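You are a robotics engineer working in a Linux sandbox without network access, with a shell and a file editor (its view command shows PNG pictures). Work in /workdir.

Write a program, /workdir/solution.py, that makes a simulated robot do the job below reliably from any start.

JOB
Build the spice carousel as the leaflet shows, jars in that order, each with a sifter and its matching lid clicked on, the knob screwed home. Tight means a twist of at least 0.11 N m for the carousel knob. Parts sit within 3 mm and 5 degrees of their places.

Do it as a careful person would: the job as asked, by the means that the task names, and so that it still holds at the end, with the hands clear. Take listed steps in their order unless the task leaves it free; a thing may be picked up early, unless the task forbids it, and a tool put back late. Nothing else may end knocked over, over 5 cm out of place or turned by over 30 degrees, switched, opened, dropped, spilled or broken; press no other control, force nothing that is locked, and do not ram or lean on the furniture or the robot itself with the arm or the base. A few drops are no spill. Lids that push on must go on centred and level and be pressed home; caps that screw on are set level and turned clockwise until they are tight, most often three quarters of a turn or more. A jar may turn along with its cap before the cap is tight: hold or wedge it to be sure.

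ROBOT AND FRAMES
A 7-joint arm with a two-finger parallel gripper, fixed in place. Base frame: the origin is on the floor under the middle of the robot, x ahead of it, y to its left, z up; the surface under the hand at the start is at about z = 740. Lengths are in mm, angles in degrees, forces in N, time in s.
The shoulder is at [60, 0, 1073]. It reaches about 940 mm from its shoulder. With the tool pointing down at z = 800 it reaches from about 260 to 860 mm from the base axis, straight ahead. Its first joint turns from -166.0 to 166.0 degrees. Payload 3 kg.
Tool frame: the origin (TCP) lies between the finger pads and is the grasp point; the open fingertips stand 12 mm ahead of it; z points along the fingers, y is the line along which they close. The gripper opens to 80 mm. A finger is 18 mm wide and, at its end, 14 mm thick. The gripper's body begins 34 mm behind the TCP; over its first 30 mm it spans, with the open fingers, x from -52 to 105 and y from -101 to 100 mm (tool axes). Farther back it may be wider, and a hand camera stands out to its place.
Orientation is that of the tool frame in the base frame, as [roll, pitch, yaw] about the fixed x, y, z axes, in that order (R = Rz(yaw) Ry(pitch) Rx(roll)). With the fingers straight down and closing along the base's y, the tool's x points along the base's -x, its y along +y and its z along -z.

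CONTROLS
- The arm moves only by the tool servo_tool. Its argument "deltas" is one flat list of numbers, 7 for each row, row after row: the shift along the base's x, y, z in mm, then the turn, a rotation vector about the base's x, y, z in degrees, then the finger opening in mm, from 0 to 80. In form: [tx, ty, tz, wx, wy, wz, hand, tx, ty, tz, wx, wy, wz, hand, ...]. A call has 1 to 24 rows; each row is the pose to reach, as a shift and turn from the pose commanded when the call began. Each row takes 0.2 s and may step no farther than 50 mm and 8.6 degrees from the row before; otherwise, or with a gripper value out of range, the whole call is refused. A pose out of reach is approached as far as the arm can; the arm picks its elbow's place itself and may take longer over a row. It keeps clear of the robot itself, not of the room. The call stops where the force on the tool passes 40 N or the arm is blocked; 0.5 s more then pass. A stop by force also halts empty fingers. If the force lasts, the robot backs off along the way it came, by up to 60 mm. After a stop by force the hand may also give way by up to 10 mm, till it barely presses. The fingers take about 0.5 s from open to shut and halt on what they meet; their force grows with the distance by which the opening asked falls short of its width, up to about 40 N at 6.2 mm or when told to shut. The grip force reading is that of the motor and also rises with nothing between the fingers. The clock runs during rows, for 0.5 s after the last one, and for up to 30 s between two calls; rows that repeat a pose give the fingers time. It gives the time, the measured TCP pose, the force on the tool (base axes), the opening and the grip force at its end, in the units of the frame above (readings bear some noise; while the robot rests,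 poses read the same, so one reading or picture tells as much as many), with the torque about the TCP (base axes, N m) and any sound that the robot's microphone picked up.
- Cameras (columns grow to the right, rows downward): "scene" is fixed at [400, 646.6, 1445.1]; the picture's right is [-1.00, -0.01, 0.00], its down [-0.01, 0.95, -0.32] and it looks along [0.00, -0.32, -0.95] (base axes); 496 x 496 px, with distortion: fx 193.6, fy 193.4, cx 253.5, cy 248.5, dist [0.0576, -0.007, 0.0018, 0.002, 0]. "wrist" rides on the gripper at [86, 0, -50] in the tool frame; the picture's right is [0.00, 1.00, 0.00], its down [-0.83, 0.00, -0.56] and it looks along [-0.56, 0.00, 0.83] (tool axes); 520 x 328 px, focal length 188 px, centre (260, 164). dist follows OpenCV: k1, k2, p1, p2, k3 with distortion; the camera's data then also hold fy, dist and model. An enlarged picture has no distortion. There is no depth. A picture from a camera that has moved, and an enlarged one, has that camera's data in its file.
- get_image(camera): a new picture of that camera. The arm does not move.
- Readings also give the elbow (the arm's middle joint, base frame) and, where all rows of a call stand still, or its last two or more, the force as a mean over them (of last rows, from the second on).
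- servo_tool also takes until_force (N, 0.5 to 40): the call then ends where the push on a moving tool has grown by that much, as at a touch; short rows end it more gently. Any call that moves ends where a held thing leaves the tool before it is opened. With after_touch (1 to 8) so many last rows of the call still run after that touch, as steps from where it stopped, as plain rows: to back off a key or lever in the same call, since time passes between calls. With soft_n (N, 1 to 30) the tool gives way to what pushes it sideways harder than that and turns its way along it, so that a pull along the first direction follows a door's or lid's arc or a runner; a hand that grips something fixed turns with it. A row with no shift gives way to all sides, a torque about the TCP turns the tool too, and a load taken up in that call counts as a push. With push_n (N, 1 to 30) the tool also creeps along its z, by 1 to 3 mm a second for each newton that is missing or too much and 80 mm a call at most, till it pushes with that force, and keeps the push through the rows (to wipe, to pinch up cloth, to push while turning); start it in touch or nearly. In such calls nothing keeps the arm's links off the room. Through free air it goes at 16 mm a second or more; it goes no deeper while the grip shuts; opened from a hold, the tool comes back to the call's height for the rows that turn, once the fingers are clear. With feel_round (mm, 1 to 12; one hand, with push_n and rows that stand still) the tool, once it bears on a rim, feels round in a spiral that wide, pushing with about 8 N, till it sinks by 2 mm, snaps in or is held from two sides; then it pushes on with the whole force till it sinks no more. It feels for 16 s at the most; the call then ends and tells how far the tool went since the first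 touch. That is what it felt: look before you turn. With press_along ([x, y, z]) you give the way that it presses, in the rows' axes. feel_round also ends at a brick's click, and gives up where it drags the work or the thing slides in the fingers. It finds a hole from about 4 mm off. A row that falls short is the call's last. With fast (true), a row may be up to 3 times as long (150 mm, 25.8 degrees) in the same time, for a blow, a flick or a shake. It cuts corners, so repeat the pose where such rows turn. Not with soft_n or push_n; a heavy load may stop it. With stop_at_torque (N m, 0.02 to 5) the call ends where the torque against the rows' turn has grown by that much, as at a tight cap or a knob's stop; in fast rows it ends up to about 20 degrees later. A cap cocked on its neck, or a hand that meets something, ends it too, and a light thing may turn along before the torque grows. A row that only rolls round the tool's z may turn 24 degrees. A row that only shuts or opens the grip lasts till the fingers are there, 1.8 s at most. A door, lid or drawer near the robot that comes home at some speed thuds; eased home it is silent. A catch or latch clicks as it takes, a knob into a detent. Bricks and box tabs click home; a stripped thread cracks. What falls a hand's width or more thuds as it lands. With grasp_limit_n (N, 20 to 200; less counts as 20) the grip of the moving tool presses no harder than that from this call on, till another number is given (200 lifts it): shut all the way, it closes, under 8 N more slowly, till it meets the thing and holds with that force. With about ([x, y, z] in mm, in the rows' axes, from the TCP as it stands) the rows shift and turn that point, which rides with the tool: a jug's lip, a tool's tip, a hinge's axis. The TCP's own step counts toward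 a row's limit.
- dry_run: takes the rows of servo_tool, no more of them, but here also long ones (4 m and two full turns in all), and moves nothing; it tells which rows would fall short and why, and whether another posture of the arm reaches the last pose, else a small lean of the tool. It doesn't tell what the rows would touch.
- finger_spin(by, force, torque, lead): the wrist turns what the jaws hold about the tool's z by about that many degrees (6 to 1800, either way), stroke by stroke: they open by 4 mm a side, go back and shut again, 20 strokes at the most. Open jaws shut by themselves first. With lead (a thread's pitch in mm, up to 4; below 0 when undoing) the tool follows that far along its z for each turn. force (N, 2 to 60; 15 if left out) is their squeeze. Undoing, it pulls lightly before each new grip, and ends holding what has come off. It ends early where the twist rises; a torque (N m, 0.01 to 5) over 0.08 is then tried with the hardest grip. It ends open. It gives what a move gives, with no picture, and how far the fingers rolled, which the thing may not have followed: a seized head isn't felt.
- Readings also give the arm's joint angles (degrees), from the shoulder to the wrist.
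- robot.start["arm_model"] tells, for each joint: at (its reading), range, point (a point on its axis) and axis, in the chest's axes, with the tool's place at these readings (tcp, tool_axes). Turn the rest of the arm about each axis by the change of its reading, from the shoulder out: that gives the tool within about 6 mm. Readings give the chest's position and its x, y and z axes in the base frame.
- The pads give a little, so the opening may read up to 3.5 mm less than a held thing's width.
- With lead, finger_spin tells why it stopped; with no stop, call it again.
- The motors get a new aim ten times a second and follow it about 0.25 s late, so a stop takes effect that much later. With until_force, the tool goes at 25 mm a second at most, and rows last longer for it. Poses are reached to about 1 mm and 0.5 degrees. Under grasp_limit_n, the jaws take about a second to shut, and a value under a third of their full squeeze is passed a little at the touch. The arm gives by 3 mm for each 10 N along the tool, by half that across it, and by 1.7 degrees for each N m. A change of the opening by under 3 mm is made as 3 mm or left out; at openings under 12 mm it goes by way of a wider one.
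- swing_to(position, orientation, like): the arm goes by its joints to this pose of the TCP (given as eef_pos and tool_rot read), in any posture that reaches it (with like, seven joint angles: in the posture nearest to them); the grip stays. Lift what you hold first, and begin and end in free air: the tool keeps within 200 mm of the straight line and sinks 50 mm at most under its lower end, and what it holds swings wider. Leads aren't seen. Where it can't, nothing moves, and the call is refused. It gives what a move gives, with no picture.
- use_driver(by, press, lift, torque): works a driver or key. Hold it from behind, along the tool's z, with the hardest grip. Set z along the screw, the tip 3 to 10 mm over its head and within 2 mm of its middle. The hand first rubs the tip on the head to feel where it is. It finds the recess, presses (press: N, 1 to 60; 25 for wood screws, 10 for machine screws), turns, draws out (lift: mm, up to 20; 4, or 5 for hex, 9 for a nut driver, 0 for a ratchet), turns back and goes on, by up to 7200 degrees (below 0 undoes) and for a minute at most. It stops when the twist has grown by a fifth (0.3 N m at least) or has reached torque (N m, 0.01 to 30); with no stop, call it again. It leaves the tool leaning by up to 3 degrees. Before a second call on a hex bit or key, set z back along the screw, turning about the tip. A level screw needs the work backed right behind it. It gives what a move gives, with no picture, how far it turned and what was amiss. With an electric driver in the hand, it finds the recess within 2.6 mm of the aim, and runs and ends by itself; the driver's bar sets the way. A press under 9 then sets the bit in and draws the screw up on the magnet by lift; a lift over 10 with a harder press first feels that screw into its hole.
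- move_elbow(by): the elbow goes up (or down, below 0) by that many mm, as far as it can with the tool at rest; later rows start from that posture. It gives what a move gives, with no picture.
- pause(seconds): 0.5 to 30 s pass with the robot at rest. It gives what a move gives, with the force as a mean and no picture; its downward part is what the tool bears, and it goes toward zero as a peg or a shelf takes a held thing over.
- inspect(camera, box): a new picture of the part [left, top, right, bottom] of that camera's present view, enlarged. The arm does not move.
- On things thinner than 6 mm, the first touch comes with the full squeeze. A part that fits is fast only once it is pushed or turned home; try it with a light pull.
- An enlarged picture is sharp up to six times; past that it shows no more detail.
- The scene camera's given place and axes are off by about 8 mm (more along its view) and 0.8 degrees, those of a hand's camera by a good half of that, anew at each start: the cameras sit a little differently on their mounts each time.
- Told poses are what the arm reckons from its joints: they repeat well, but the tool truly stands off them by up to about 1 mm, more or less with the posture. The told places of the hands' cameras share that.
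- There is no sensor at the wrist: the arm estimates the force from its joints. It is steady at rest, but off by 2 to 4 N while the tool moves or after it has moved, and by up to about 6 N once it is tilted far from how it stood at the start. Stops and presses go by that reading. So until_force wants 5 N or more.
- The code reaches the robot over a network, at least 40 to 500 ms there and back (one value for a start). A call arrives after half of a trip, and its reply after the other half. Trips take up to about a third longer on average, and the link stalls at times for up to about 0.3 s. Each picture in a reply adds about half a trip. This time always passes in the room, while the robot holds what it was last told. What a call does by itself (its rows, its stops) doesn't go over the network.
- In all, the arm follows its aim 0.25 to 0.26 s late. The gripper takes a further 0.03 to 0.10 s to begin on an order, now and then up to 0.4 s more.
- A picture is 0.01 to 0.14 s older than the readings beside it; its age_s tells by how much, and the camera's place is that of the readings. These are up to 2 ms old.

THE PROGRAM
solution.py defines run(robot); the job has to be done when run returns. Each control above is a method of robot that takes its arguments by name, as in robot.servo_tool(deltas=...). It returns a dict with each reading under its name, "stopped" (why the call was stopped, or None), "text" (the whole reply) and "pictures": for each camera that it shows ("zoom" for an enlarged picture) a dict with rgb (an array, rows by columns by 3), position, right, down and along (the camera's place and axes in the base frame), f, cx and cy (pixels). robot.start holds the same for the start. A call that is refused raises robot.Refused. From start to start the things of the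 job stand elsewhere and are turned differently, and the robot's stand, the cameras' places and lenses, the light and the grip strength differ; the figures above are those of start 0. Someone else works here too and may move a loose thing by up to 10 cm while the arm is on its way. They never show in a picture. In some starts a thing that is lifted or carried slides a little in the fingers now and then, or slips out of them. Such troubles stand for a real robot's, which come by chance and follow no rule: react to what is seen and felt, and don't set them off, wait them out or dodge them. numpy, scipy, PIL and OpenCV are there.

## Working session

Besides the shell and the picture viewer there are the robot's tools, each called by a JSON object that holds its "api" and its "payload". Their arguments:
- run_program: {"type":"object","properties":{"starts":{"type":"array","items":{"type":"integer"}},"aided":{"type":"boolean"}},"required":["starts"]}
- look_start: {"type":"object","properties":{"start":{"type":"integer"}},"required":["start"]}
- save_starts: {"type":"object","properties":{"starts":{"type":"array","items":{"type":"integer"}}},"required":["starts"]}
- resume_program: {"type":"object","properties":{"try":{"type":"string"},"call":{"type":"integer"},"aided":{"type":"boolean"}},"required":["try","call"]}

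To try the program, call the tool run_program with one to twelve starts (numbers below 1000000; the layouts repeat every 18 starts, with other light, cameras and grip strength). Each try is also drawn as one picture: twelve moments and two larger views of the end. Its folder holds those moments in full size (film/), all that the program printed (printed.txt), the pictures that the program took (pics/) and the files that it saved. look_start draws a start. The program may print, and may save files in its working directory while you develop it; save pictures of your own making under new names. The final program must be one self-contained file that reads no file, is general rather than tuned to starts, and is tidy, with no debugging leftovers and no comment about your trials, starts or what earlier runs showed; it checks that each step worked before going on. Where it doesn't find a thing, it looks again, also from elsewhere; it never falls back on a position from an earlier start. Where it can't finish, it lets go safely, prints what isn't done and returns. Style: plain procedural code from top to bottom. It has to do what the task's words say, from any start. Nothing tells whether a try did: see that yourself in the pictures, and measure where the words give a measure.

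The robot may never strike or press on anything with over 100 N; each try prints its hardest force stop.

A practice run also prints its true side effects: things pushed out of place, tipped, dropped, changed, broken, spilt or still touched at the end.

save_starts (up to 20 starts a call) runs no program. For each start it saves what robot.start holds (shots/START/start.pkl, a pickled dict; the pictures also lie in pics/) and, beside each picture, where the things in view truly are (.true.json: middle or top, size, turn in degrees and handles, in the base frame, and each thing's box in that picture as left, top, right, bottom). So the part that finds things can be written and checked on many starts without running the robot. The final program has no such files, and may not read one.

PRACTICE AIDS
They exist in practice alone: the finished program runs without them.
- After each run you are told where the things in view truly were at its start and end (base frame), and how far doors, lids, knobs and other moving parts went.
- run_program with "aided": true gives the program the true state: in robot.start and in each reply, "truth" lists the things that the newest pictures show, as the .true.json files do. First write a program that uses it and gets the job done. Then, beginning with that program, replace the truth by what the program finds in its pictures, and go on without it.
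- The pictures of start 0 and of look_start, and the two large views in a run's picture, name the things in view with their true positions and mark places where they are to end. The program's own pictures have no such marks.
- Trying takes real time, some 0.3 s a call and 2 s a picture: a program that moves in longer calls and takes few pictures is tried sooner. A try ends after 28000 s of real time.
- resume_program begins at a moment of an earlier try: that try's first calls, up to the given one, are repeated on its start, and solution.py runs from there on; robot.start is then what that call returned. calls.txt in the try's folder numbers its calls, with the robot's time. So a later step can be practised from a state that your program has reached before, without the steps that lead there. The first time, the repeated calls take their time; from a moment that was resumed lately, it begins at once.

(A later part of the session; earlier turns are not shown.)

```bash
cd /workdir && wc -l core.py devlog.py && sed -n 1,330p core.py
```

```text
  995 core.py
   50 devlog.py
 1045 total
"""Builds the spice carousel: glide ring, deck, jars, sifters, lids, column, collar and knob."""
import cv2
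import numpy as np
from scipy.optimize import least_squares
from scipy.spatial.transform import Rotation

TABLE = 740.0
SHOULDER = np.array([60.0, 0.0, 1073.0])
UP = np.array([0.0, 0.0, 1.0])
CLEAR = TABLE + 200
FINGERTIP = 12.0

# The leaflet's steps. Seen from above, the spices follow each other counter-clockwise.
SPICES = ("sage", "paprika", "turmeric", "garlic", "pepper")
STEPS = ["ring", "deck", *(f"{spice} {shape}" for shape in ("jar", "sifter", "lid") for spice in SPICES),
         "column", "collar", "knob"]
LEAFLET_WIDTH, LEAFLET_LENGTH, LEAFLET_SLOPE = 420.0, 330.0, 60.0

# Every part is round: (radius, height above its foot) in mm. "rims" are circles that show from
# above, "hulls" are convex profiles, top to bottom, whose outline shows.
SHAPES = {
    "base": dict(rims=[], hulls=[[(82.5, 18), (85, 15.5), (85, 4)], [(3, 181.5), (4, 180), (4, 18)]]),
    "rod": dict(rims=[(3, 181.5)], hulls=[[(3, 181.5), (4, 180), (4, 166)]]),
    "ring": dict(rims=[(5.3, 10), (26, 10)], hulls=[[(26, 10), (26, 0)]]),
    "plate": dict(rims=[(4.2, 42), (14, 42)], hulls=[[(89, 8), (89, 2.5)]]),
    "pocket": dict(rims=[(23.5, 20.1), (26.3, 20.1)], hulls=[]),
    "jar": dict(rims=[(19.2, 60), (18.3, 78.2), (15.4, 77.5), (21.9, 68), (18.5, 68.3)],
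                hulls=[[(22, 67), (22, 0)], [(19.2, 60), (19.2, 4)]]),
    "sifter": dict(rims=[(1.6, 15), (18.3, 14.5)], hulls=[[(18, 15), (18.5, 14.2), (18.5, 6.5)]]),
    "lid": dict(rims=[(22.2, 22)], hulls=[[(22.3, 22), (22.3, 0)]]),
    "column": dict(rims=[(5.3, 88), (13.9, 88)], hulls=[[(13.9, 88), (13.9, 0)]]),
    "collar": dict(rims=[(5.3, 9), (18, 9)], hulls=[[(18, 9), (18, 0)]]),
    "knob": dict(rims=[], hulls=[[(10, 34), (16, 30.7), (19, 26), (19, 14), (18.4, 12)]]),
}
POCKET_CIRCLE = 58.0
RADIUS = dict(base=85, rod=4, pocket=26.3, ring=26, deck=89, jar=22, sifter=18.5, lid=22.3, column=14, collar=18, knob=19)
HEIGHT = dict(base=181.5, rod=181.5, pocket=20, ring=10, deck=42, jar=78, sifter=15, lid=22, column=88, collar=9, knob=34)

# The circle (radius, height) by which a shape is first noticed from above.
MARK = dict(base=(84, 17), deck=(89, 7), ring=(26, 9), jar=(19.2, 59), sifter=(18.5, 14), lid=(22.3, 21),
            column=(14, 87), collar=(18, 8), knob=(19, 25))
# A part's top beside the table, as log ratios: brightness, red to green, green to blue, and its
# middle to the rest of it. Brass mirrors the light in any colour.
TINT = {
    "ring": (-0.55, -0.05, -0.1, -0.8), "sifter": (0.5, -0.1, -0.1, -0.1), "column": (-0.3, 0.15, 0.05, -0.8),
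    "collar": (np.nan, np.nan, np.nan, -0.8), "knob": (-0.3, 0.15, 0.05, -0.1),
    "sage jar": (-0.25, -0.3, 0.35, 0), "paprika jar": (-0.4, 0.8, 0.1, 0), "turmeric jar": (0, 0.2, 0.95, 0),
    "garlic jar": (0.45, 0, 0.05, 0), "pepper jar": (-0.6, 0, -0.05, 0),
    "sage lid": (-0.25, -0.5, 0.35, 0), "paprika lid": (-0.25, 0.9, 0, 0), "turmeric lid": (0.1, 0.05, 1.15, 0),
    "garlic lid": (0.65, -0.05, -0.05, 0), "pepper lid": (-0.5, -0.05, -0.1, 0),
}
GOOD_MATCH = 0.35

# The width between the pads, the grasp point's height above the foot, and the hand's lean. A
# leaning hand doesn't wedge thin walls in its pads, and lets the rod pass between palm and camera.
WIDTH = dict(ring=52, deck=28, jar=44, sifter=37, lid=44.6, column=28, collar=36, knob=38)
HOLD = dict(ring=13, deck=36, jar=58, sifter=18, lid=17, column=82, collar=13, knob=22)
LEAN = dict(ring=38, deck=38, jar=25, sifter=25, lid=25, column=25, collar=25, knob=0)
LOWEST_ON_ROD = TABLE + 93.5

# The height of each part's foot in the carousel, and what the part goes onto if not the rod.
SEAT = dict(rod=0, ring=18, deck=28, pocket=28, jar=36, sifter=107.5, lid=104, column=70, collar=158, knob=167.5)
ONTO = dict(jar="pocket", sifter="jar", lid="sifter")
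THREAD_LENGTH, THREAD_PITCH, KNOB_TORQUE = 8.0, 1.25, 0.2

arm = {}
room = {}
things = {}


class Trouble(Exception):
    """A step didn't work."""


def shape_of(name):
    return name.split()[-1]


def heading(point):
    return np.degrees(np.arctan2(point[1] - SHOULDER[1], point[0] - SHOULDER[0]))


def reach(point):
    return apart(point, SHOULDER)


def apart(one, other):
    return np.hypot(one[0] - other[0], one[1] - other[1])


def level(angle):
    return np.array([np.cos(np.radians(angle)), np.sin(np.radians(angle)), 0.0])


def at_height(point, z):
    return np.array([point[0], point[1], z], float)


def polar(angle, radius, z):
    return at_height(SHOULDER + radius * level(angle), z)


def circle(count):
    return np.array([level(angle) for angle in np.arange(count) * 360 / count])


def attitude(yaw, lean):
    """Tool axes with the camera looking toward yaw; a positive lean swings the camera side up."""
    return Rotation.from_euler("yz", [lean, yaw], degrees=True).as_matrix() @ np.diag([-1.0, 1.0, -1.0])


# ---------------------------------------------------------------- choosing a posture

def linkage(angles):
    """The joints' points and axes and the tool's place and axes at these joint angles."""
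    model = arm["model"]
    turn, offset, points, axes = np.eye(3), np.array(arm["reply"]["chest position"], float), [], []
    for point, axis, change in zip(model["point"], model["axis"], np.radians(angles - model["at"])):
        points.append(turn @ point + offset)
        axes.append(turn @ axis)
        step = cv2.Rodrigues(axes[-1] * change)[0]
        turn, offset = step @ turn, step @ (offset - points[-1]) + points[-1]
    return np.array(points), np.array(axes), turn @ model["tcp"] + offset, turn @ np.transpose(model["tool_axes"])


def posture(tcp, yaw, lean):
    """The linkage that reaches a pose with the elbow up and no joint near its end, or None."""
    angles = np.array([heading(tcp), 20.0, 0.0, 115.0, 0.0, 45.0, heading(tcp) - yaw])
    goal, moving = attitude(yaw, lean), [0, 1, 3, 4, 5, 6]
    low, high = np.transpose(arm["model"]["range"])
    for _ in range(40):
        points, axes, place, tool = linkage(angles)
        miss = np.r_[tcp - place, 300 * cv2.Rodrigues(goal @ tool.T)[0].ravel()]
        if np.linalg.norm(miss) < 0.5:
            inside = (angles > low + 5).all() and (angles < high - 5).all() and angles[3] > 33
            return (points, axes) if inside else None
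        jacobian = np.hstack([np.cross(axes, place - points), 300 * axes])[moving].T
        change = np.degrees(np.linalg.solve(jacobian.T @ jacobian + 30 * np.eye(6), jacobian.T @ miss))
        angles[moving] += change / max(1.0, np.abs(change).max() / 15)
    return None


def block(xs, ys, zs, radius=0.0):
    return np.array([(x, y, z, radius) for x in xs for y in ys for z in zs], float)


def hand_balls(tcp, yaw, lean, opening):
    """The fingers, palm, camera and wrist as balls (x, y, z, radius)."""
    gap = opening / 2
    balls = np.vstack([
        block((-9, 0, 9), (-gap - 14, -gap, gap, gap + 14), (-8, 10)),
        block((-10, 0, 10), (-gap - 26, gap + 26), (-28,)),
        block((-21, 0, 21), np.linspace(-102, 102, 13), (-35,)),
        block((-31, 31), np.linspace(-104, 104, 13), (-90,)),
        block((-52, -40, -28), (-17, 0, 17), (-50, -97)),
        block((35, 50, 65, 80), (0,), (-84,), 10),
        block((80, 95, 108), (-15, 0, 15), (-50,)),
        block((121,), (-15, 15), (-82,)),
        block((0,), (0,), (-150, -205), 50),
        block((0,), (-65, 65), (-150,), 35)])
    balls[:, :3] = balls[:, :3] @ attitude(yaw, lean).T + tcp
    return balls


def forearm_balls(points, axes):
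    line = np.linspace(points[4], points[3], 10)
    centres = np.vstack([line[:5] + side * axes[5] for side in (-75, 0, 75)] + [line[5:]])
    return np.column_stack([centres, np.full(len(centres), 57.0)])


def posts_of(*without):
    """The known things as upright posts (x, y, radius, top)."""
    posts = []
    for name, pose in things.items():
        shape = shape_of(name)
        tiers = dict(base=[(85, 18), (4, 181.5)], deck=[(89, 20), (14, 42)]).get(shape, [(RADIUS[shape], HEIGHT[shape])])
        if name not in without:
            posts += [(pose[0], pose[1], radius, pose[2] + z) for radius, z in tiers]
    return np.reshape(posts, (-1, 4))


def leaflet_axes(facing):
    """Across the leaflet, up its slope, and out of its face."""
    slope = level(facing) * np.cos(np.radians(LEAFLET_SLOPE)) + UP * np.sin(np.radians(LEAFLET_SLOPE))
    return np.array([level(facing + 90), slope, np.cross(slope, level(facing + 90))])


def clearance(balls, posts):
    """The least gap between balls and posts or the leaflet."""
    aside = np.linalg.norm(balls[:, None, :2] - posts[:, :2], axis=2) - posts[:, 2]
    above = balls[:, 2:3] - posts[:, 3]
    gaps = np.hypot(np.maximum(aside, 0), np.maximum(above, 0)) + np.minimum(np.maximum(aside, above), 0)
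    gaps = gaps.min(1, initial=np.inf)
    if room["leaflet"]:
        foot, axes = room["leaflet"]
        across, up, front = axes @ (balls[:, :3] - foot).T
        out = np.array([np.abs(across) - LEAFLET_WIDTH / 2, up - LEAFLET_LENGTH, front]) - 5
        gaps = np.minimum(gaps, np.linalg.norm(np.maximum(out, 0), axis=0) + np.minimum(out.max(0), 0))
    return float((gaps - balls[:, 3]).min())


def choose_yaw(point, lean, opening, posts, aside=0.0, enough=18.0):
    """The yaw that keeps hand and forearm clear at a point, or aside of it along the jaws. Gives gap and yaw."""
    options = []
    for yaw in heading(point) + np.arange(-105, 203, 7.5):
        tcp = point + aside * level(yaw + 90)
        gap = min(clearance(hand_balls(tcp, yaw, lean, opening), posts), enough)
        options.append((gap - 0.005 * abs(yaw - arm["yaw"]), gap, yaw, tcp))
    best = -10.0, -np.inf, None
    for worth, gap, yaw, tcp in sorted(options, key=lambda option: -option[0]):
        if worth <= best[0]:
            break
        links = posture(tcp, yaw, lean)
        if links and posture(at_height(tcp, max(CLEAR + 70, tcp[2])), yaw, lean):
            loss = max(0.0, gap - clearance(forearm_balls(*links), posts))
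            if worth - loss > best[0]:
                best = worth - loss, gap - loss, yaw
    return best[1:]


# ---------------------------------------------------------------- moving

def take(reply):
    """Keeps the readings of a reply."""
    axes = Rotation.from_euler("xyz", reply["tool_rot"], degrees=True).as_matrix()
    tcp = np.array(reply["eef_pos"], float)
    turn = (np.degrees(np.arctan2(-axes[0, 1], axes[1, 1])) - heading(tcp) + 135) % 360 - 135
    yaw = heading(tcp) + turn
    arm.update(reply=reply, tcp=tcp, axes=axes, yaw=yaw, lean=-np.degrees(np.arcsin(axes[:, 2] @ level(yaw))))
    arm["snapped"] = arm["snapped"] or "snap" in reply["text"]
    return reply


def between(start, goal):
    """Poses (tcp, yaw, lean) from start to goal, swinging round the shoulder."""
    a, b = (np.array([heading(p), reach(p), p[2], yaw, lean]) for p, yaw, lean in (start, goal))
    change = np.abs(b - a)
    length = np.linalg.norm([np.radians(change[0]) * max(a[1], b[1]), change[1], change[2]])
    count = int(np.ceil(max(length / 42, np.hypot(change[3], change[4]) / 7.8)))
    return [(polar(*c[:3]), c[3], c[4]) for c in np.linspace(a, b, count + 1)[1:]]


def follow(robot, *goals):
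    """Moves through free air along poses."""
    poses, last = [], (arm["tcp"], arm["yaw"], arm["lean"])
    for goal in goals:
        poses += between(last, goal)
        last = goal
    poses.append(last)
    for first in range(0, len(poses), 22):
        chunk, rows = poses[first:first + 22], []
        for tcp, yaw, lean in chunk:
            turn = Rotation.from_matrix(attitude(yaw, lean) @ arm["axes"].T).as_rotvec(degrees=True)
            rows += [*(tcp - arm["tcp"]), *turn, arm["grip"]]
        reply = take(robot.servo_tool(deltas=[float(v) for v in rows]))
        if reply["stopped"] or np.linalg.norm(arm["tcp"] - chunk[-1][0]) > 12:
            raise Trouble(f"the move ended early ({reply['stopped'] or 'out of reach'})")


def travel(robot, tcp, yaw, lean):
    """Goes up, across above everything on the table and clear of the leaflet, and down."""
    z = CLEAR + max(15, -foot_offset()[2] if arm["load"] else 0)
    first = at_height(arm["tcp"], max(z, arm["tcp"][2])), arm["yaw"], arm["lean"]
    last = at_height(tcp, max(z, tcp[2])), yaw, lean
    inward = []
    if not all(posture(*pose) and clearance(hand_balls(*pose, 80), np.zeros((0, 4))) > 40 for pose in between(first, last)):
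        inward = [(polar(heading(p), np.clip(reach(p), 480, 640), p[2]), *turn) for p, *turn in (first, last)]
    follow(robot, first, *inward, last)
    if abs(arm["reply"]["joint angles"][2]) > 25:
        take(robot.move_elbow(by=150))
    if np.linalg.norm(tcp - arm["tcp"]) > 2:
        follow(robot, (tcp, yaw, lean))


def shift(robot, by, step=40.0, rest=1, **options):
    """A straight move from where the tool is."""
    count = int(np.clip(np.ceil(np.linalg.norm(by) / step), 1, 24 - rest))
    parts = [*np.linspace(0, 1, count + 1)[1:], *[1.0] * rest]
    rows = [float(v) for part in parts for v in (*(by * part), 0, 0, 0, arm["grip"])]
    return take(robot.servo_tool(deltas=rows, **options))


def touch_down(robot, z, step=2.0, force=7):
    """Lowers the tool to height z or until it bears on something. Gives how far it stays above z."""
    shift(robot, UP * (z - arm["tcp"][2]), step, until_force=force)
    return arm["tcp"][2] - z


def rise(robot):
    shift(robot, UP * max(CLEAR + 15 - arm["tcp"][2], 40), step=30)


def set_grip(robot, opening):
    arm["grip"] = float(opening)
    shift(robot, np.zeros(3), rest=2)


# ---------------------------------------------------------------- seeing

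def make_view(picture):
    """A picture with its edges: for each pixel the doubled angle of the edge, as long as the edge is distinct."""
    smooth = cv2.GaussianBlur(np.sqrt(picture["rgb"].astype(np.float32)), (0, 0), 0.9)
    gx, gy = (cv2.Sobel(smooth, cv2.CV_32F, *order, scale=0.125) for order in ((1, 0), (0, 1)))
    xx, yy, xy = (gx * gx).sum(2), (gy * gy).sum(2), (gx * gy).sum(2)
    noise = max(float(np.percentile(xx + yy, 30)), 2e-4)
    axes = Rotation.from_matrix(np.column_stack([picture[key] for key in ("right", "down", "along")])).as_matrix()
    return dict(rgb=picture["rgb"], smooth=smooth, grain=np.sqrt(noise),
                field=np.dstack([xx - yy, 2 * xy]) / (xx + yy + 12 * noise)[..., None],
                place=np.array(picture["position"], float), axes=axes, f=picture["f"],
                centre=np.array([picture["cx"], picture["cy"]]), size=np.array(picture["rgb"].shape[1::-1]),
                tcp=arm["tcp"], tool=arm["axes"], opening=arm["reply"]["opening"])


def camera_of(view, error=None):
    """Place, axes and focal length, corrected by the error of the camera's mount."""
    error = arm["camera error"] if error is None else error
    axes = view["axes"] @ Rotation.from_rotvec(error[3:6], degrees=True).as_matrix()
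    return view["place"] + view["axes"] @ error[:3], axes, view["f"] * (1 + error[6] / 100)


def project(view, points, error=None):
    place, axes, f = camera_of(view, error)
    local = (points - place) @ axes
    return view["centre"] + f * local[..., :2] / np.maximum(local[..., 2:], 1.0)


def sample(image, pixels):
    grid = (pixels - 0.5).astype(np.float32)
    rows = grid.reshape(-1, grid.shape[-2], 2)
    values = cv2.remap(image, rows, None, cv2.INTER_LINEAR, borderMode=cv2.BORDER_REPLICATE)
```

```bash
cd /workdir && sed -n 331,700p core.py
```

```text
    return values.reshape(*grid.shape[:-1], -1)


def in_frame(view, pixels):
    return ((pixels > 3) & (pixels < view["size"] - 3)).all(-1)


def in_sight(view, points):
    """Which points lie in the picture and not behind a finger."""
    seen = in_frame(view, project(view, points))
    eye = (camera_of(view)[0] - view["tcp"]) @ view["tool"]
    rays = (points - view["tcp"]) @ view["tool"] - eye
    for side in (-10.0, 0.0, 10.0):
        part = (side - eye[0]) / np.where(np.abs(rays[..., 0]) > 1e-3, rays[..., 0], 1e-3)
        hit = eye + part[..., None] * rays
        out = np.abs(hit[..., 1]) - view["opening"] / 2 - np.clip(-hit[..., 2] - 12, 0, 12) * 0.5
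        seen &= ~((part > 0) & (part < 1.1) & (hit[..., 2] < 13) & (out > -1.5) & (out < 24))
    return seen


def enlarge(robot, box):
    return make_view(robot.inspect(camera="wrist", box=[float(v) for v in box])["pictures"]["zoom"])


def look(robot, shape, pose, margin):
    """A picture of the hand's camera, enlarged on a part and a margin round it."""
    ring = circle(12) * (RADIUS[shape] + margin)
    points = pose[:3] + np.vstack([ring + UP * 160 * (shape == "rod"), ring + UP * (HEIGHT[shape] + 3)])
    lens, size = arm["lens"], arm["lens"]["size"]
    pixels = project(dict(lens, place=arm["tcp"] + arm["axes"] @ lens["place"], axes=arm["axes"] @ lens["axes"]), points)
    low, high = np.clip(pixels.min(0), 0, size), np.clip(pixels.max(0), 0, size)
    half = np.clip(((high - low) / size).max(), 1 / 6, 1) * size / 2
    if half[0] > 0.48 * size[0]:
        return make_view(robot.get_image(camera="wrist")["pictures"]["wrist"])
    middle = np.clip((low + high) / 2, half, size - half)
    return enlarge(robot, [*(middle - half), *(middle + half)])


def outline(shape, eye):
    """Points and tangents of the edges that a part shows to an eye, in the part's own frame."""
    if shape == "deck":
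        middles = [("plate", np.zeros(3))] + [("pocket", middle) for middle in POCKET_CIRCLE * circle(5)]
        pieces = [(middle, *outline(piece, eye - middle)) for piece, middle in middles]
        return np.vstack([middle + points for middle, points, _ in pieces]), np.vstack([piece[2] for piece in pieces])
    points, tangents = [], []
    for r, z in SHAPES[shape]["rims"]:
        ring = circle(int(12 + 1.5 * r))
        points.append(r * ring + UP * z)
        tangents.append(np.cross(UP, ring))
    for hull in SHAPES[shape]["hulls"]:
        steps = np.diff(hull, axis=0)
        normals = np.vstack([(0, 1), np.column_stack([-steps[:, 1], steps[:, 0]]), (0, -1)])
        for k, (r, z) in enumerate(hull):
            ring = circle(int(20 + 1.5 * r))
            ray = eye - r * ring - UP * z
            above, below = ((ray * (n[0] * ring + n[1] * UP)).sum(1) > 0 for n in normals[k:k + 2])
            points.append((r * ring + UP * z)[above != below])
            tangents.append(np.cross(UP, ring)[above != below])
        for (r, z), (dr, dz), n in zip(hull, steps, normals[1:]):
            cosine = (n[0] * r - n[1] * (eye[2] - z)) / (n[0] * np.hypot(*eye[:2]) + 1e-9)
            if abs(cosine) < 1:
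                slant = np.hypot(*eye[:2]) / np.linalg.norm(eye - UP * z)
                count = int(np.clip(np.hypot(dr, dz) * slant / 2, 1, 16))
                parts = (np.arange(count)[:, None] + 0.5) / count
                for sign in (-1, 1):
                    out = level(np.degrees(np.arctan2(eye[1], eye[0]) + sign * np.arccos(cosine)))
                    points.append((r + parts * dr) * out + (z + parts * dz) * UP)
                    tangents.append(np.tile(dr * out + dz * UP, (count, 1)) / np.hypot(dr, dz))
    return np.vstack(points), np.vstack(tangents)


def upright(foot, spin=0.0):
    """A pose is the foot's x, y, z, the tilt about x and y, and the spin about the part's own axis."""
    return np.array([*foot, 0.0, 0.0, spin])


def turn_of(pose):
    return (Rotation.from_rotvec([pose[3], pose[4], 0], degrees=True)
            * Rotation.from_euler("z", pose[5], degrees=True)).as_matrix()


def normals_of(view, points, tangents):
    along = project(view, points + 0.1 * tangents) - project(view, points)
    return along[:, ::-1] * (1, -1) / (np.linalg.norm(along, axis=1)[:, None] + 1e-9)


def edges_of(view, shape, pose):
    """The part's edge points in sight: in its own frame, in the picture, and their normals there."""
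    turn = turn_of(pose)
    own, tangents = outline(shape, (camera_of(view)[0] - pose[:3]) @ turn)
    points = own @ turn.T + pose[:3]
    seen = in_sight(view, points)
    return own[seen], project(view, points)[seen], normals_of(view, points, tangents @ turn.T)[seen]


def agreement(view, pixels, normals):
    """For each point, from -1 to 1: is there an edge that runs the expected way?"""
    doubled = np.stack([normals[..., 0] ** 2 - normals[..., 1] ** 2, 2 * normals[..., 0] * normals[..., 1]], -1)
    return (sample(view["field"], pixels) * doubled).sum(-1) * in_frame(view, pixels)


def match(view, shape, pose):
    _, pixels, normals = edges_of(view, shape, pose)
    return float(agreement(view, pixels, normals).mean()) if len(pixels) > 12 else 0.0


def scan(view, shape, pose, span, step, directions=np.eye(3)[:2]):
    """The best score among poses shifted on a grid, and that pose."""
    own, _, normals = edges_of(view, shape, pose)
    if len(own) < 12:
        return 0.0, pose
    ticks = np.arange(-np.ceil(span / step), np.ceil(span / step) + 1) * step
    shifts = np.stack(np.meshgrid(ticks, ticks), -1).reshape(-1, 2) @ directions
    scores = agreement(view, project(view, own @ turn_of(pose).T + pose[:3] + shifts[:, None]), normals).mean(1)
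    return float(scores.max()), pose + np.r_[shifts[scores.argmax()], 0, 0, 0]


def best_of(results):
    return max(results, key=lambda result: result[0])


def nearest_edges(view, shape, pose, window):
    """Pairs each edge point of the part with the strongest step across it."""
    own, pixels, normals = edges_of(view, shape, pose)
    if len(own) < 12:
        return own, pixels, normals, np.zeros(len(own))
    offsets = np.arange(-window - 0.75, window + 0.76, 0.125)
    profile = sample(view["smooth"], pixels[:, None] + normals[:, None] * offsets[:, None])
    steps, offsets = np.linalg.norm(profile[:, 12:] - profile[:, :-12], axis=2) / 1.5, offsets[6:-6]
    strongest, peak = steps.max(1), offsets[steps.argmax(1)]
    near = np.clip(steps - 0.85 * strongest[:, None], 0, None) * (np.abs(offsets - peak[:, None]) < 1.5)
    found = pixels + normals * ((near * offsets).sum(1) / (near.sum(1) + 1e-9))[:, None]
    weights = strongest / (strongest + 5 * view["grain"]) * np.clip(agreement(view, found, normals), 0, 1)
    return own, found, normals, weights * (np.abs(peak) < window - 0.1)


def misses(view, pose, pairs, error=None):
    own, found, normals, weights = pairs
    return weights * ((project(view, own @ turn_of(pose).T + pose[:3], error) - found) * normals).sum(1)


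def refine(view, shape, pose, slack, windows=(3, 2, 1.5)):
    """Fits the pose to the edges; slack says how far each of its numbers may be off. Gives score and pose."""
    ways = np.diag(np.array(slack, float))[np.array(slack) > 0]
    change = np.zeros(len(ways))
    for window in windows:
        pairs = nearest_edges(view, shape, pose + change @ ways, window)
        change = least_squares(lambda c: np.r_[c, misses(view, pose + c @ ways, pairs)],
                               change, loss="soft_l1", f_scale=0.3, max_nfev=15).x
    return match(view, shape, pose + change @ ways), pose + change @ ways


def locate(view, shape, pose, span):
    """Finds an upright part whose height is known, within span of a guess. Gives score and pose."""
    pixel = np.linalg.norm(pose[:3] + UP * HEIGHT[shape] - view["place"]) / view["f"]
    step = max(1.5 * pixel, span / 45)
    pose = scan(view, "plate" if shape == "deck" else shape, pose, span, step)[1]
    spins = np.arange(-36, 36, 1.5) if shape == "deck" else [0]
    pose = best_of(scan(view, shape, pose + upright(np.zeros(3), spin), 2 * step, 0.7 * pixel) for spin in spins)[1]
    return refine(view, shape, pose, [20, 20, 0, 0, 0, 10 * (shape == "deck")])


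def tone(view, middle, radius):
    """The usual colour along a level circle, in logs: brightness, red to green, green to blue."""
    pixels = project(view, middle + radius * circle(24))
    red, green, blue = np.log(np.median(sample(view["rgb"], pixels), axis=0) + 4.0)
    return np.array([(red + green + blue) / 3, red - green, green - blue])


def likeness(view, name, pose):
    """From 0 to 1: are the colours at this pose those of the part, standing on the base's table?"""
    shape = shape_of(name)
    if shape in ("base", "deck"):
        return 1.0
    tint = np.array(TINT.get(name) or TINT[shape])
    top, middle = (tone(view, pose[:3] + UP * MARK[shape][1], radius) for radius in (9, 2.5))
    table = tone(view, pose[:3], RADIUS[shape] + 22)
    off = np.r_[(top - table - tint[:3]) / ((0.5, 0.15, 0.2) + np.abs(tint[:3]) * (0, 0.4, 0.4)),
                (max(middle[0] - top[0], -0.8) - tint[3]) / 0.55, (table - room["table tone"])[1:] / 0.19]
    return 1 / (1 + np.nansum(off ** 4))


# ---------------------------------------------------------------- finding the parts

def overlook(robot, angle):
    """A view straight down on the table in this direction, with the fingers out of the picture."""
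    arm["grip"] = 80.0
    travel(robot, polar(angle, 630, TABLE + 400) - attitude(angle + 90, 34) @ arm["lens"]["place"], angle + 90, 34)
    return enlarge(robot, np.tile(arm["lens"]["size"], 2) * (0.177, 0.03, 0.823, 0.676))


def circle_scores(view, shape):
    """How well the shape's mark fits round each pixel of a view straight down."""
    radius, height = MARK[shape]
    size = radius * view["f"] / (view["place"][2] - TABLE - height)
    span = np.arange(-int(size) - 3, int(size) + 4)
    offsets = span[None, :] + 1j * span[:, None] + 1e-9
    band = np.exp(-0.5 * (np.abs(offsets) - size) ** 2)
    kernel = band * (offsets / np.abs(offsets)) ** 2 / band.sum()
    return sum(cv2.filter2D(view["field"][..., k], -1, part, borderType=cv2.BORDER_CONSTANT)
               for k, part in enumerate((kernel.real, kernel.imag)))


def is_free(pose, shape):
    return clearance(np.array([[*pose[:3], RADIUS[shape]]]), posts_of()) > -8


def candidates(views, shape):
    """Free places on the table where the views agree on the shape's mark, the best first."""
    eyes = np.array([view["place"][:2] for view in views])
    xs, ys = (np.arange(low - 380, high + 380, 2.0) for low, high in zip(eyes.min(0), eyes.max(0)))
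    grid = np.stack([*np.meshgrid(xs, ys), np.full((len(ys), len(xs)), TABLE + MARK[shape][1])], -1)
    total, seen = 0.0, 0.4
    for view in views:
        pixels = project(view, grid)
        inside = in_frame(view, pixels)
        total, seen = total + inside * sample(circle_scores(view, shape), pixels)[..., 0], seen + inside
    scores = total / seen * (np.abs(np.linalg.norm(grid[..., :2] - SHOULDER[:2], axis=2) - 610) < 340)
    peaks = (scores == cv2.dilate(scores, np.ones((15, 15)))) & (scores > 0.15)
    poses = [upright(at_height(point, TABLE)) for point in grid[peaks][np.argsort(-scores[peaks])]]
    return [pose for pose in poses if is_free(pose, shape)]


def search(views, names):
    """Adds those of the parts to the known things that the views show; the best matches choose first."""
    options = []
    for shape in sorted({shape_of(name) for name in names}):
        for guess in candidates(views, shape)[:4 if RADIUS[shape] > 50 else 45]:
            body = guess[:3] + np.vstack([circle(8) * RADIUS[shape] + UP * z for z in (0, MARK[shape][1])])
            whole = [view for view in views if in_frame(view, project(view, body)).mean() > 0.8]
            whole = sorted(whole, key=lambda view: apart(view["place"], guess))[:2]
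            if not whole:
                continue
            pose = locate(whole[0], shape, guess, 6)[1]
            fits = [(*scan(view, shape, pose, 3, 0.75), view) for view in whole]
            for name in [name for name in names if shape_of(name) == shape]:
                scores = [score * likeness(view, name, seen) for score, seen, view in fits]
                options.append(((max(scores) + np.mean(scores)) / 2, name, pose))
    for score, name, pose in sorted(options, key=lambda option: -option[0]):
        if score > GOOD_MATCH and name not in things and is_free(pose, shape_of(name)):
            things[name] = pose


def find(robot, names, views, angles):
    """Looks for the parts in these views, and then in new ones toward these angles until it has them all."""
    angles = [angle for angle in angles if abs(angle) < 150]
    while True:
        search(views, [name for name in names if name not in things])
        missing = [name for name in names if name not in things]
        if not missing:
            return
        if not angles:
            raise Trouble(f"not found: {', '.join(missing)}")
        views += [overlook(robot, angle) for angle in angles[:2]]
        angles = angles[2:]


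def find_again(robot, name):
    """Looks for a part that isn't where it was, ever farther from there."""
    last = things.pop(name)
    turns = [sign * turn for turn in range(18, 109, 15) for sign in (-1, 1)]
    try:
        find(robot, [name], [overlook(robot, heading(last) + turn) for turn in (-6, 6)], heading(last) + np.array(turns))
    finally:
        things.setdefault(name, last)


def find_leaflet(robot):
    """Fits the frame lines of the leaflet that stands behind the base. Gives its lower edge's middle and its axes."""
    half = LEAFLET_WIDTH / 2
    lines = [(across, up, 1, 0) for up in (0, 96, 183) for across in np.linspace(-half, half, 24)]
    for across, low, high in ((-half, 0, 270), (half, 0, 270), (-102, 8, 183), (51, 8, 96), (0, 96, 183), (102, 96, 183)):
        lines += [(across, up, 0, 1) for up in np.arange(low + 4, high, 10)]
    lines = np.array(lines)
    for turn in (0, -18, 18):
        angle = heading(things["base"]) + turn
        travel(robot, polar(angle, 540, TABLE + 280), angle, 0)
        view = make_view(robot.get_image(camera="wrist")["pictures"]["wrist"])
        shifts = np.stack(np.meshgrid(np.arange(730, 980, 3), np.arange(-200, 201, 4)), -1).reshape(-1, 2)
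        feet = at_height(SHOULDER, TABLE) + shifts @ [level(angle), level(angle + 90)]
        fits = []
        for facing in angle + np.arange(-36, 36.1, 1.5):
            points, tangents = (part @ leaflet_axes(facing)[:2] for part in (lines[:, :2], lines[:, 2:]))
            normals = normals_of(view, points + feet.mean(0), tangents)
            scores = agreement(view, project(view, points + feet[:, None]), normals).mean(1)
            fits.append((scores.max(), feet[scores.argmax()], facing))
        score, foot, facing = best_of(fits)
        if score > 0.27:
            return foot, leaflet_axes(facing)
    raise Trouble("not found: leaflet")


def view_deck_all_round(robot):
    """Views of the deck from several sides and heights, each with the deck's pose in it."""
    deck, views = things["deck"], []
    for turn, lean, height in ((0, 15, 390), (-80, 0, 310), (80, 25, 290), (170, 35, 320), (170, 10, 390)):
        yaw = heading(deck) + turn
        for lean in (lean, lean - 10, lean - 20):
            eye = at_height(deck, TABLE + height) - level(yaw) * height * np.tan(np.radians(30 - lean))
            tcp = eye - attitude(yaw, lean) @ arm["lens"]["place"]
            tcp = polar(heading(tcp), np.clip(reach(tcp), 360, 700), max(tcp[2], CLEAR + 15))
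            if posture(tcp, yaw, lean) and -110 < yaw - heading(tcp) < 200:
                travel(robot, tcp, yaw, lean)
                view = look(robot, "deck", deck, 25)
                views.append((view, locate(view, "deck", deck, 22)[1]))
                break
    return views


def calibrate(robot):
    """Measures the error of the camera's mount: it is the one with which all views of the deck agree."""
    for _ in range(3):
        views, poses = zip(*view_deck_all_round(robot))
        fit = np.r_[np.zeros(7), np.mean(poses, axis=0)[[0, 1, 5]]]
        for window in (2, 2.5, 1.5):
            pairs = [nearest_edges(view, "deck", pose, window) for view, pose in zip(views, poses)]
            fit = least_squares(
                lambda x: np.concatenate([x[:7] / (4, 4, 4, 0.5, 0.5, 0.5, 0.5)] + [
                    misses(view, upright([*x[7:9], TABLE], x[9]), pair, x[:7]) for view, pair in zip(views, pairs)]),
                fit, loss="soft_l1", f_scale=0.3).x
            arm["camera error"] = fit[:7]
            poses = [upright([*fit[7:9], TABLE], fit[9])] * len(views)
        if min(match(view, "deck", poses[0]) for view in views) > GOOD_MATCH:
            things["deck"] = poses[0]
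            return
        arm["camera error"] = np.zeros(7)
        find_again(robot, "deck")
    raise Trouble("the views of the deck don't agree")


def survey(robot):
    """Finds the base, the leaflet and all parts, round the place that the scene camera looks at."""
    scene = robot.start["pictures"]["scene"]
    place, along = np.array(scene["position"]), np.array(scene["along"])
    aim = heading(place + along * (TABLE - place[2]) / along[2])
    side = -1 if heading(arm["tcp"]) > aim else 1
    views = [overlook(robot, aim + side * turn) for turn in range(-75, 76, 15)]
    further = aim + np.array([90, 105, -90, -105, *np.arange(-82.5, 83, 15)]) * side
    find(robot, ["base", "deck"], views, further)
    base = things["base"][:3]
    room["table tone"] = tone(min(views, key=lambda view: apart(view["place"], base)), base, 125)
    calibrate(robot)
    room["leaflet"] = find_leaflet(robot)
    find(robot, STEPS, views, further)
    room["table"] = cv2.convexHull(np.float32([pose[:2] for pose in things.values()]))


# ---------------------------------------------------------------- picking up and setting down

def hold_height(shape, lean):
    tips = FINGERTIP * np.cos(np.radians(lean)) + 9 * np.sin(np.radians(abs(lean)))
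    return max(HOLD[shape], tips + (7 if shape == "sifter" else 2))


def spread(shape):
    return WIDTH[shape] + (10 if shape == "deck" else 14)


def holding(shape):
    return abs(arm["reply"]["opening"] - (WIDTH[shape] - 1.7)) < 3.5


def foot_offset():
    """From the tool's point to the foot of the part in the hand."""
    return arm["axes"] @ arm["load"]["foot"]


def plan_grip(name, posts):
    """How to get at a part: (yaw, lean, opening, from its foot to the tool's point), or None.
```

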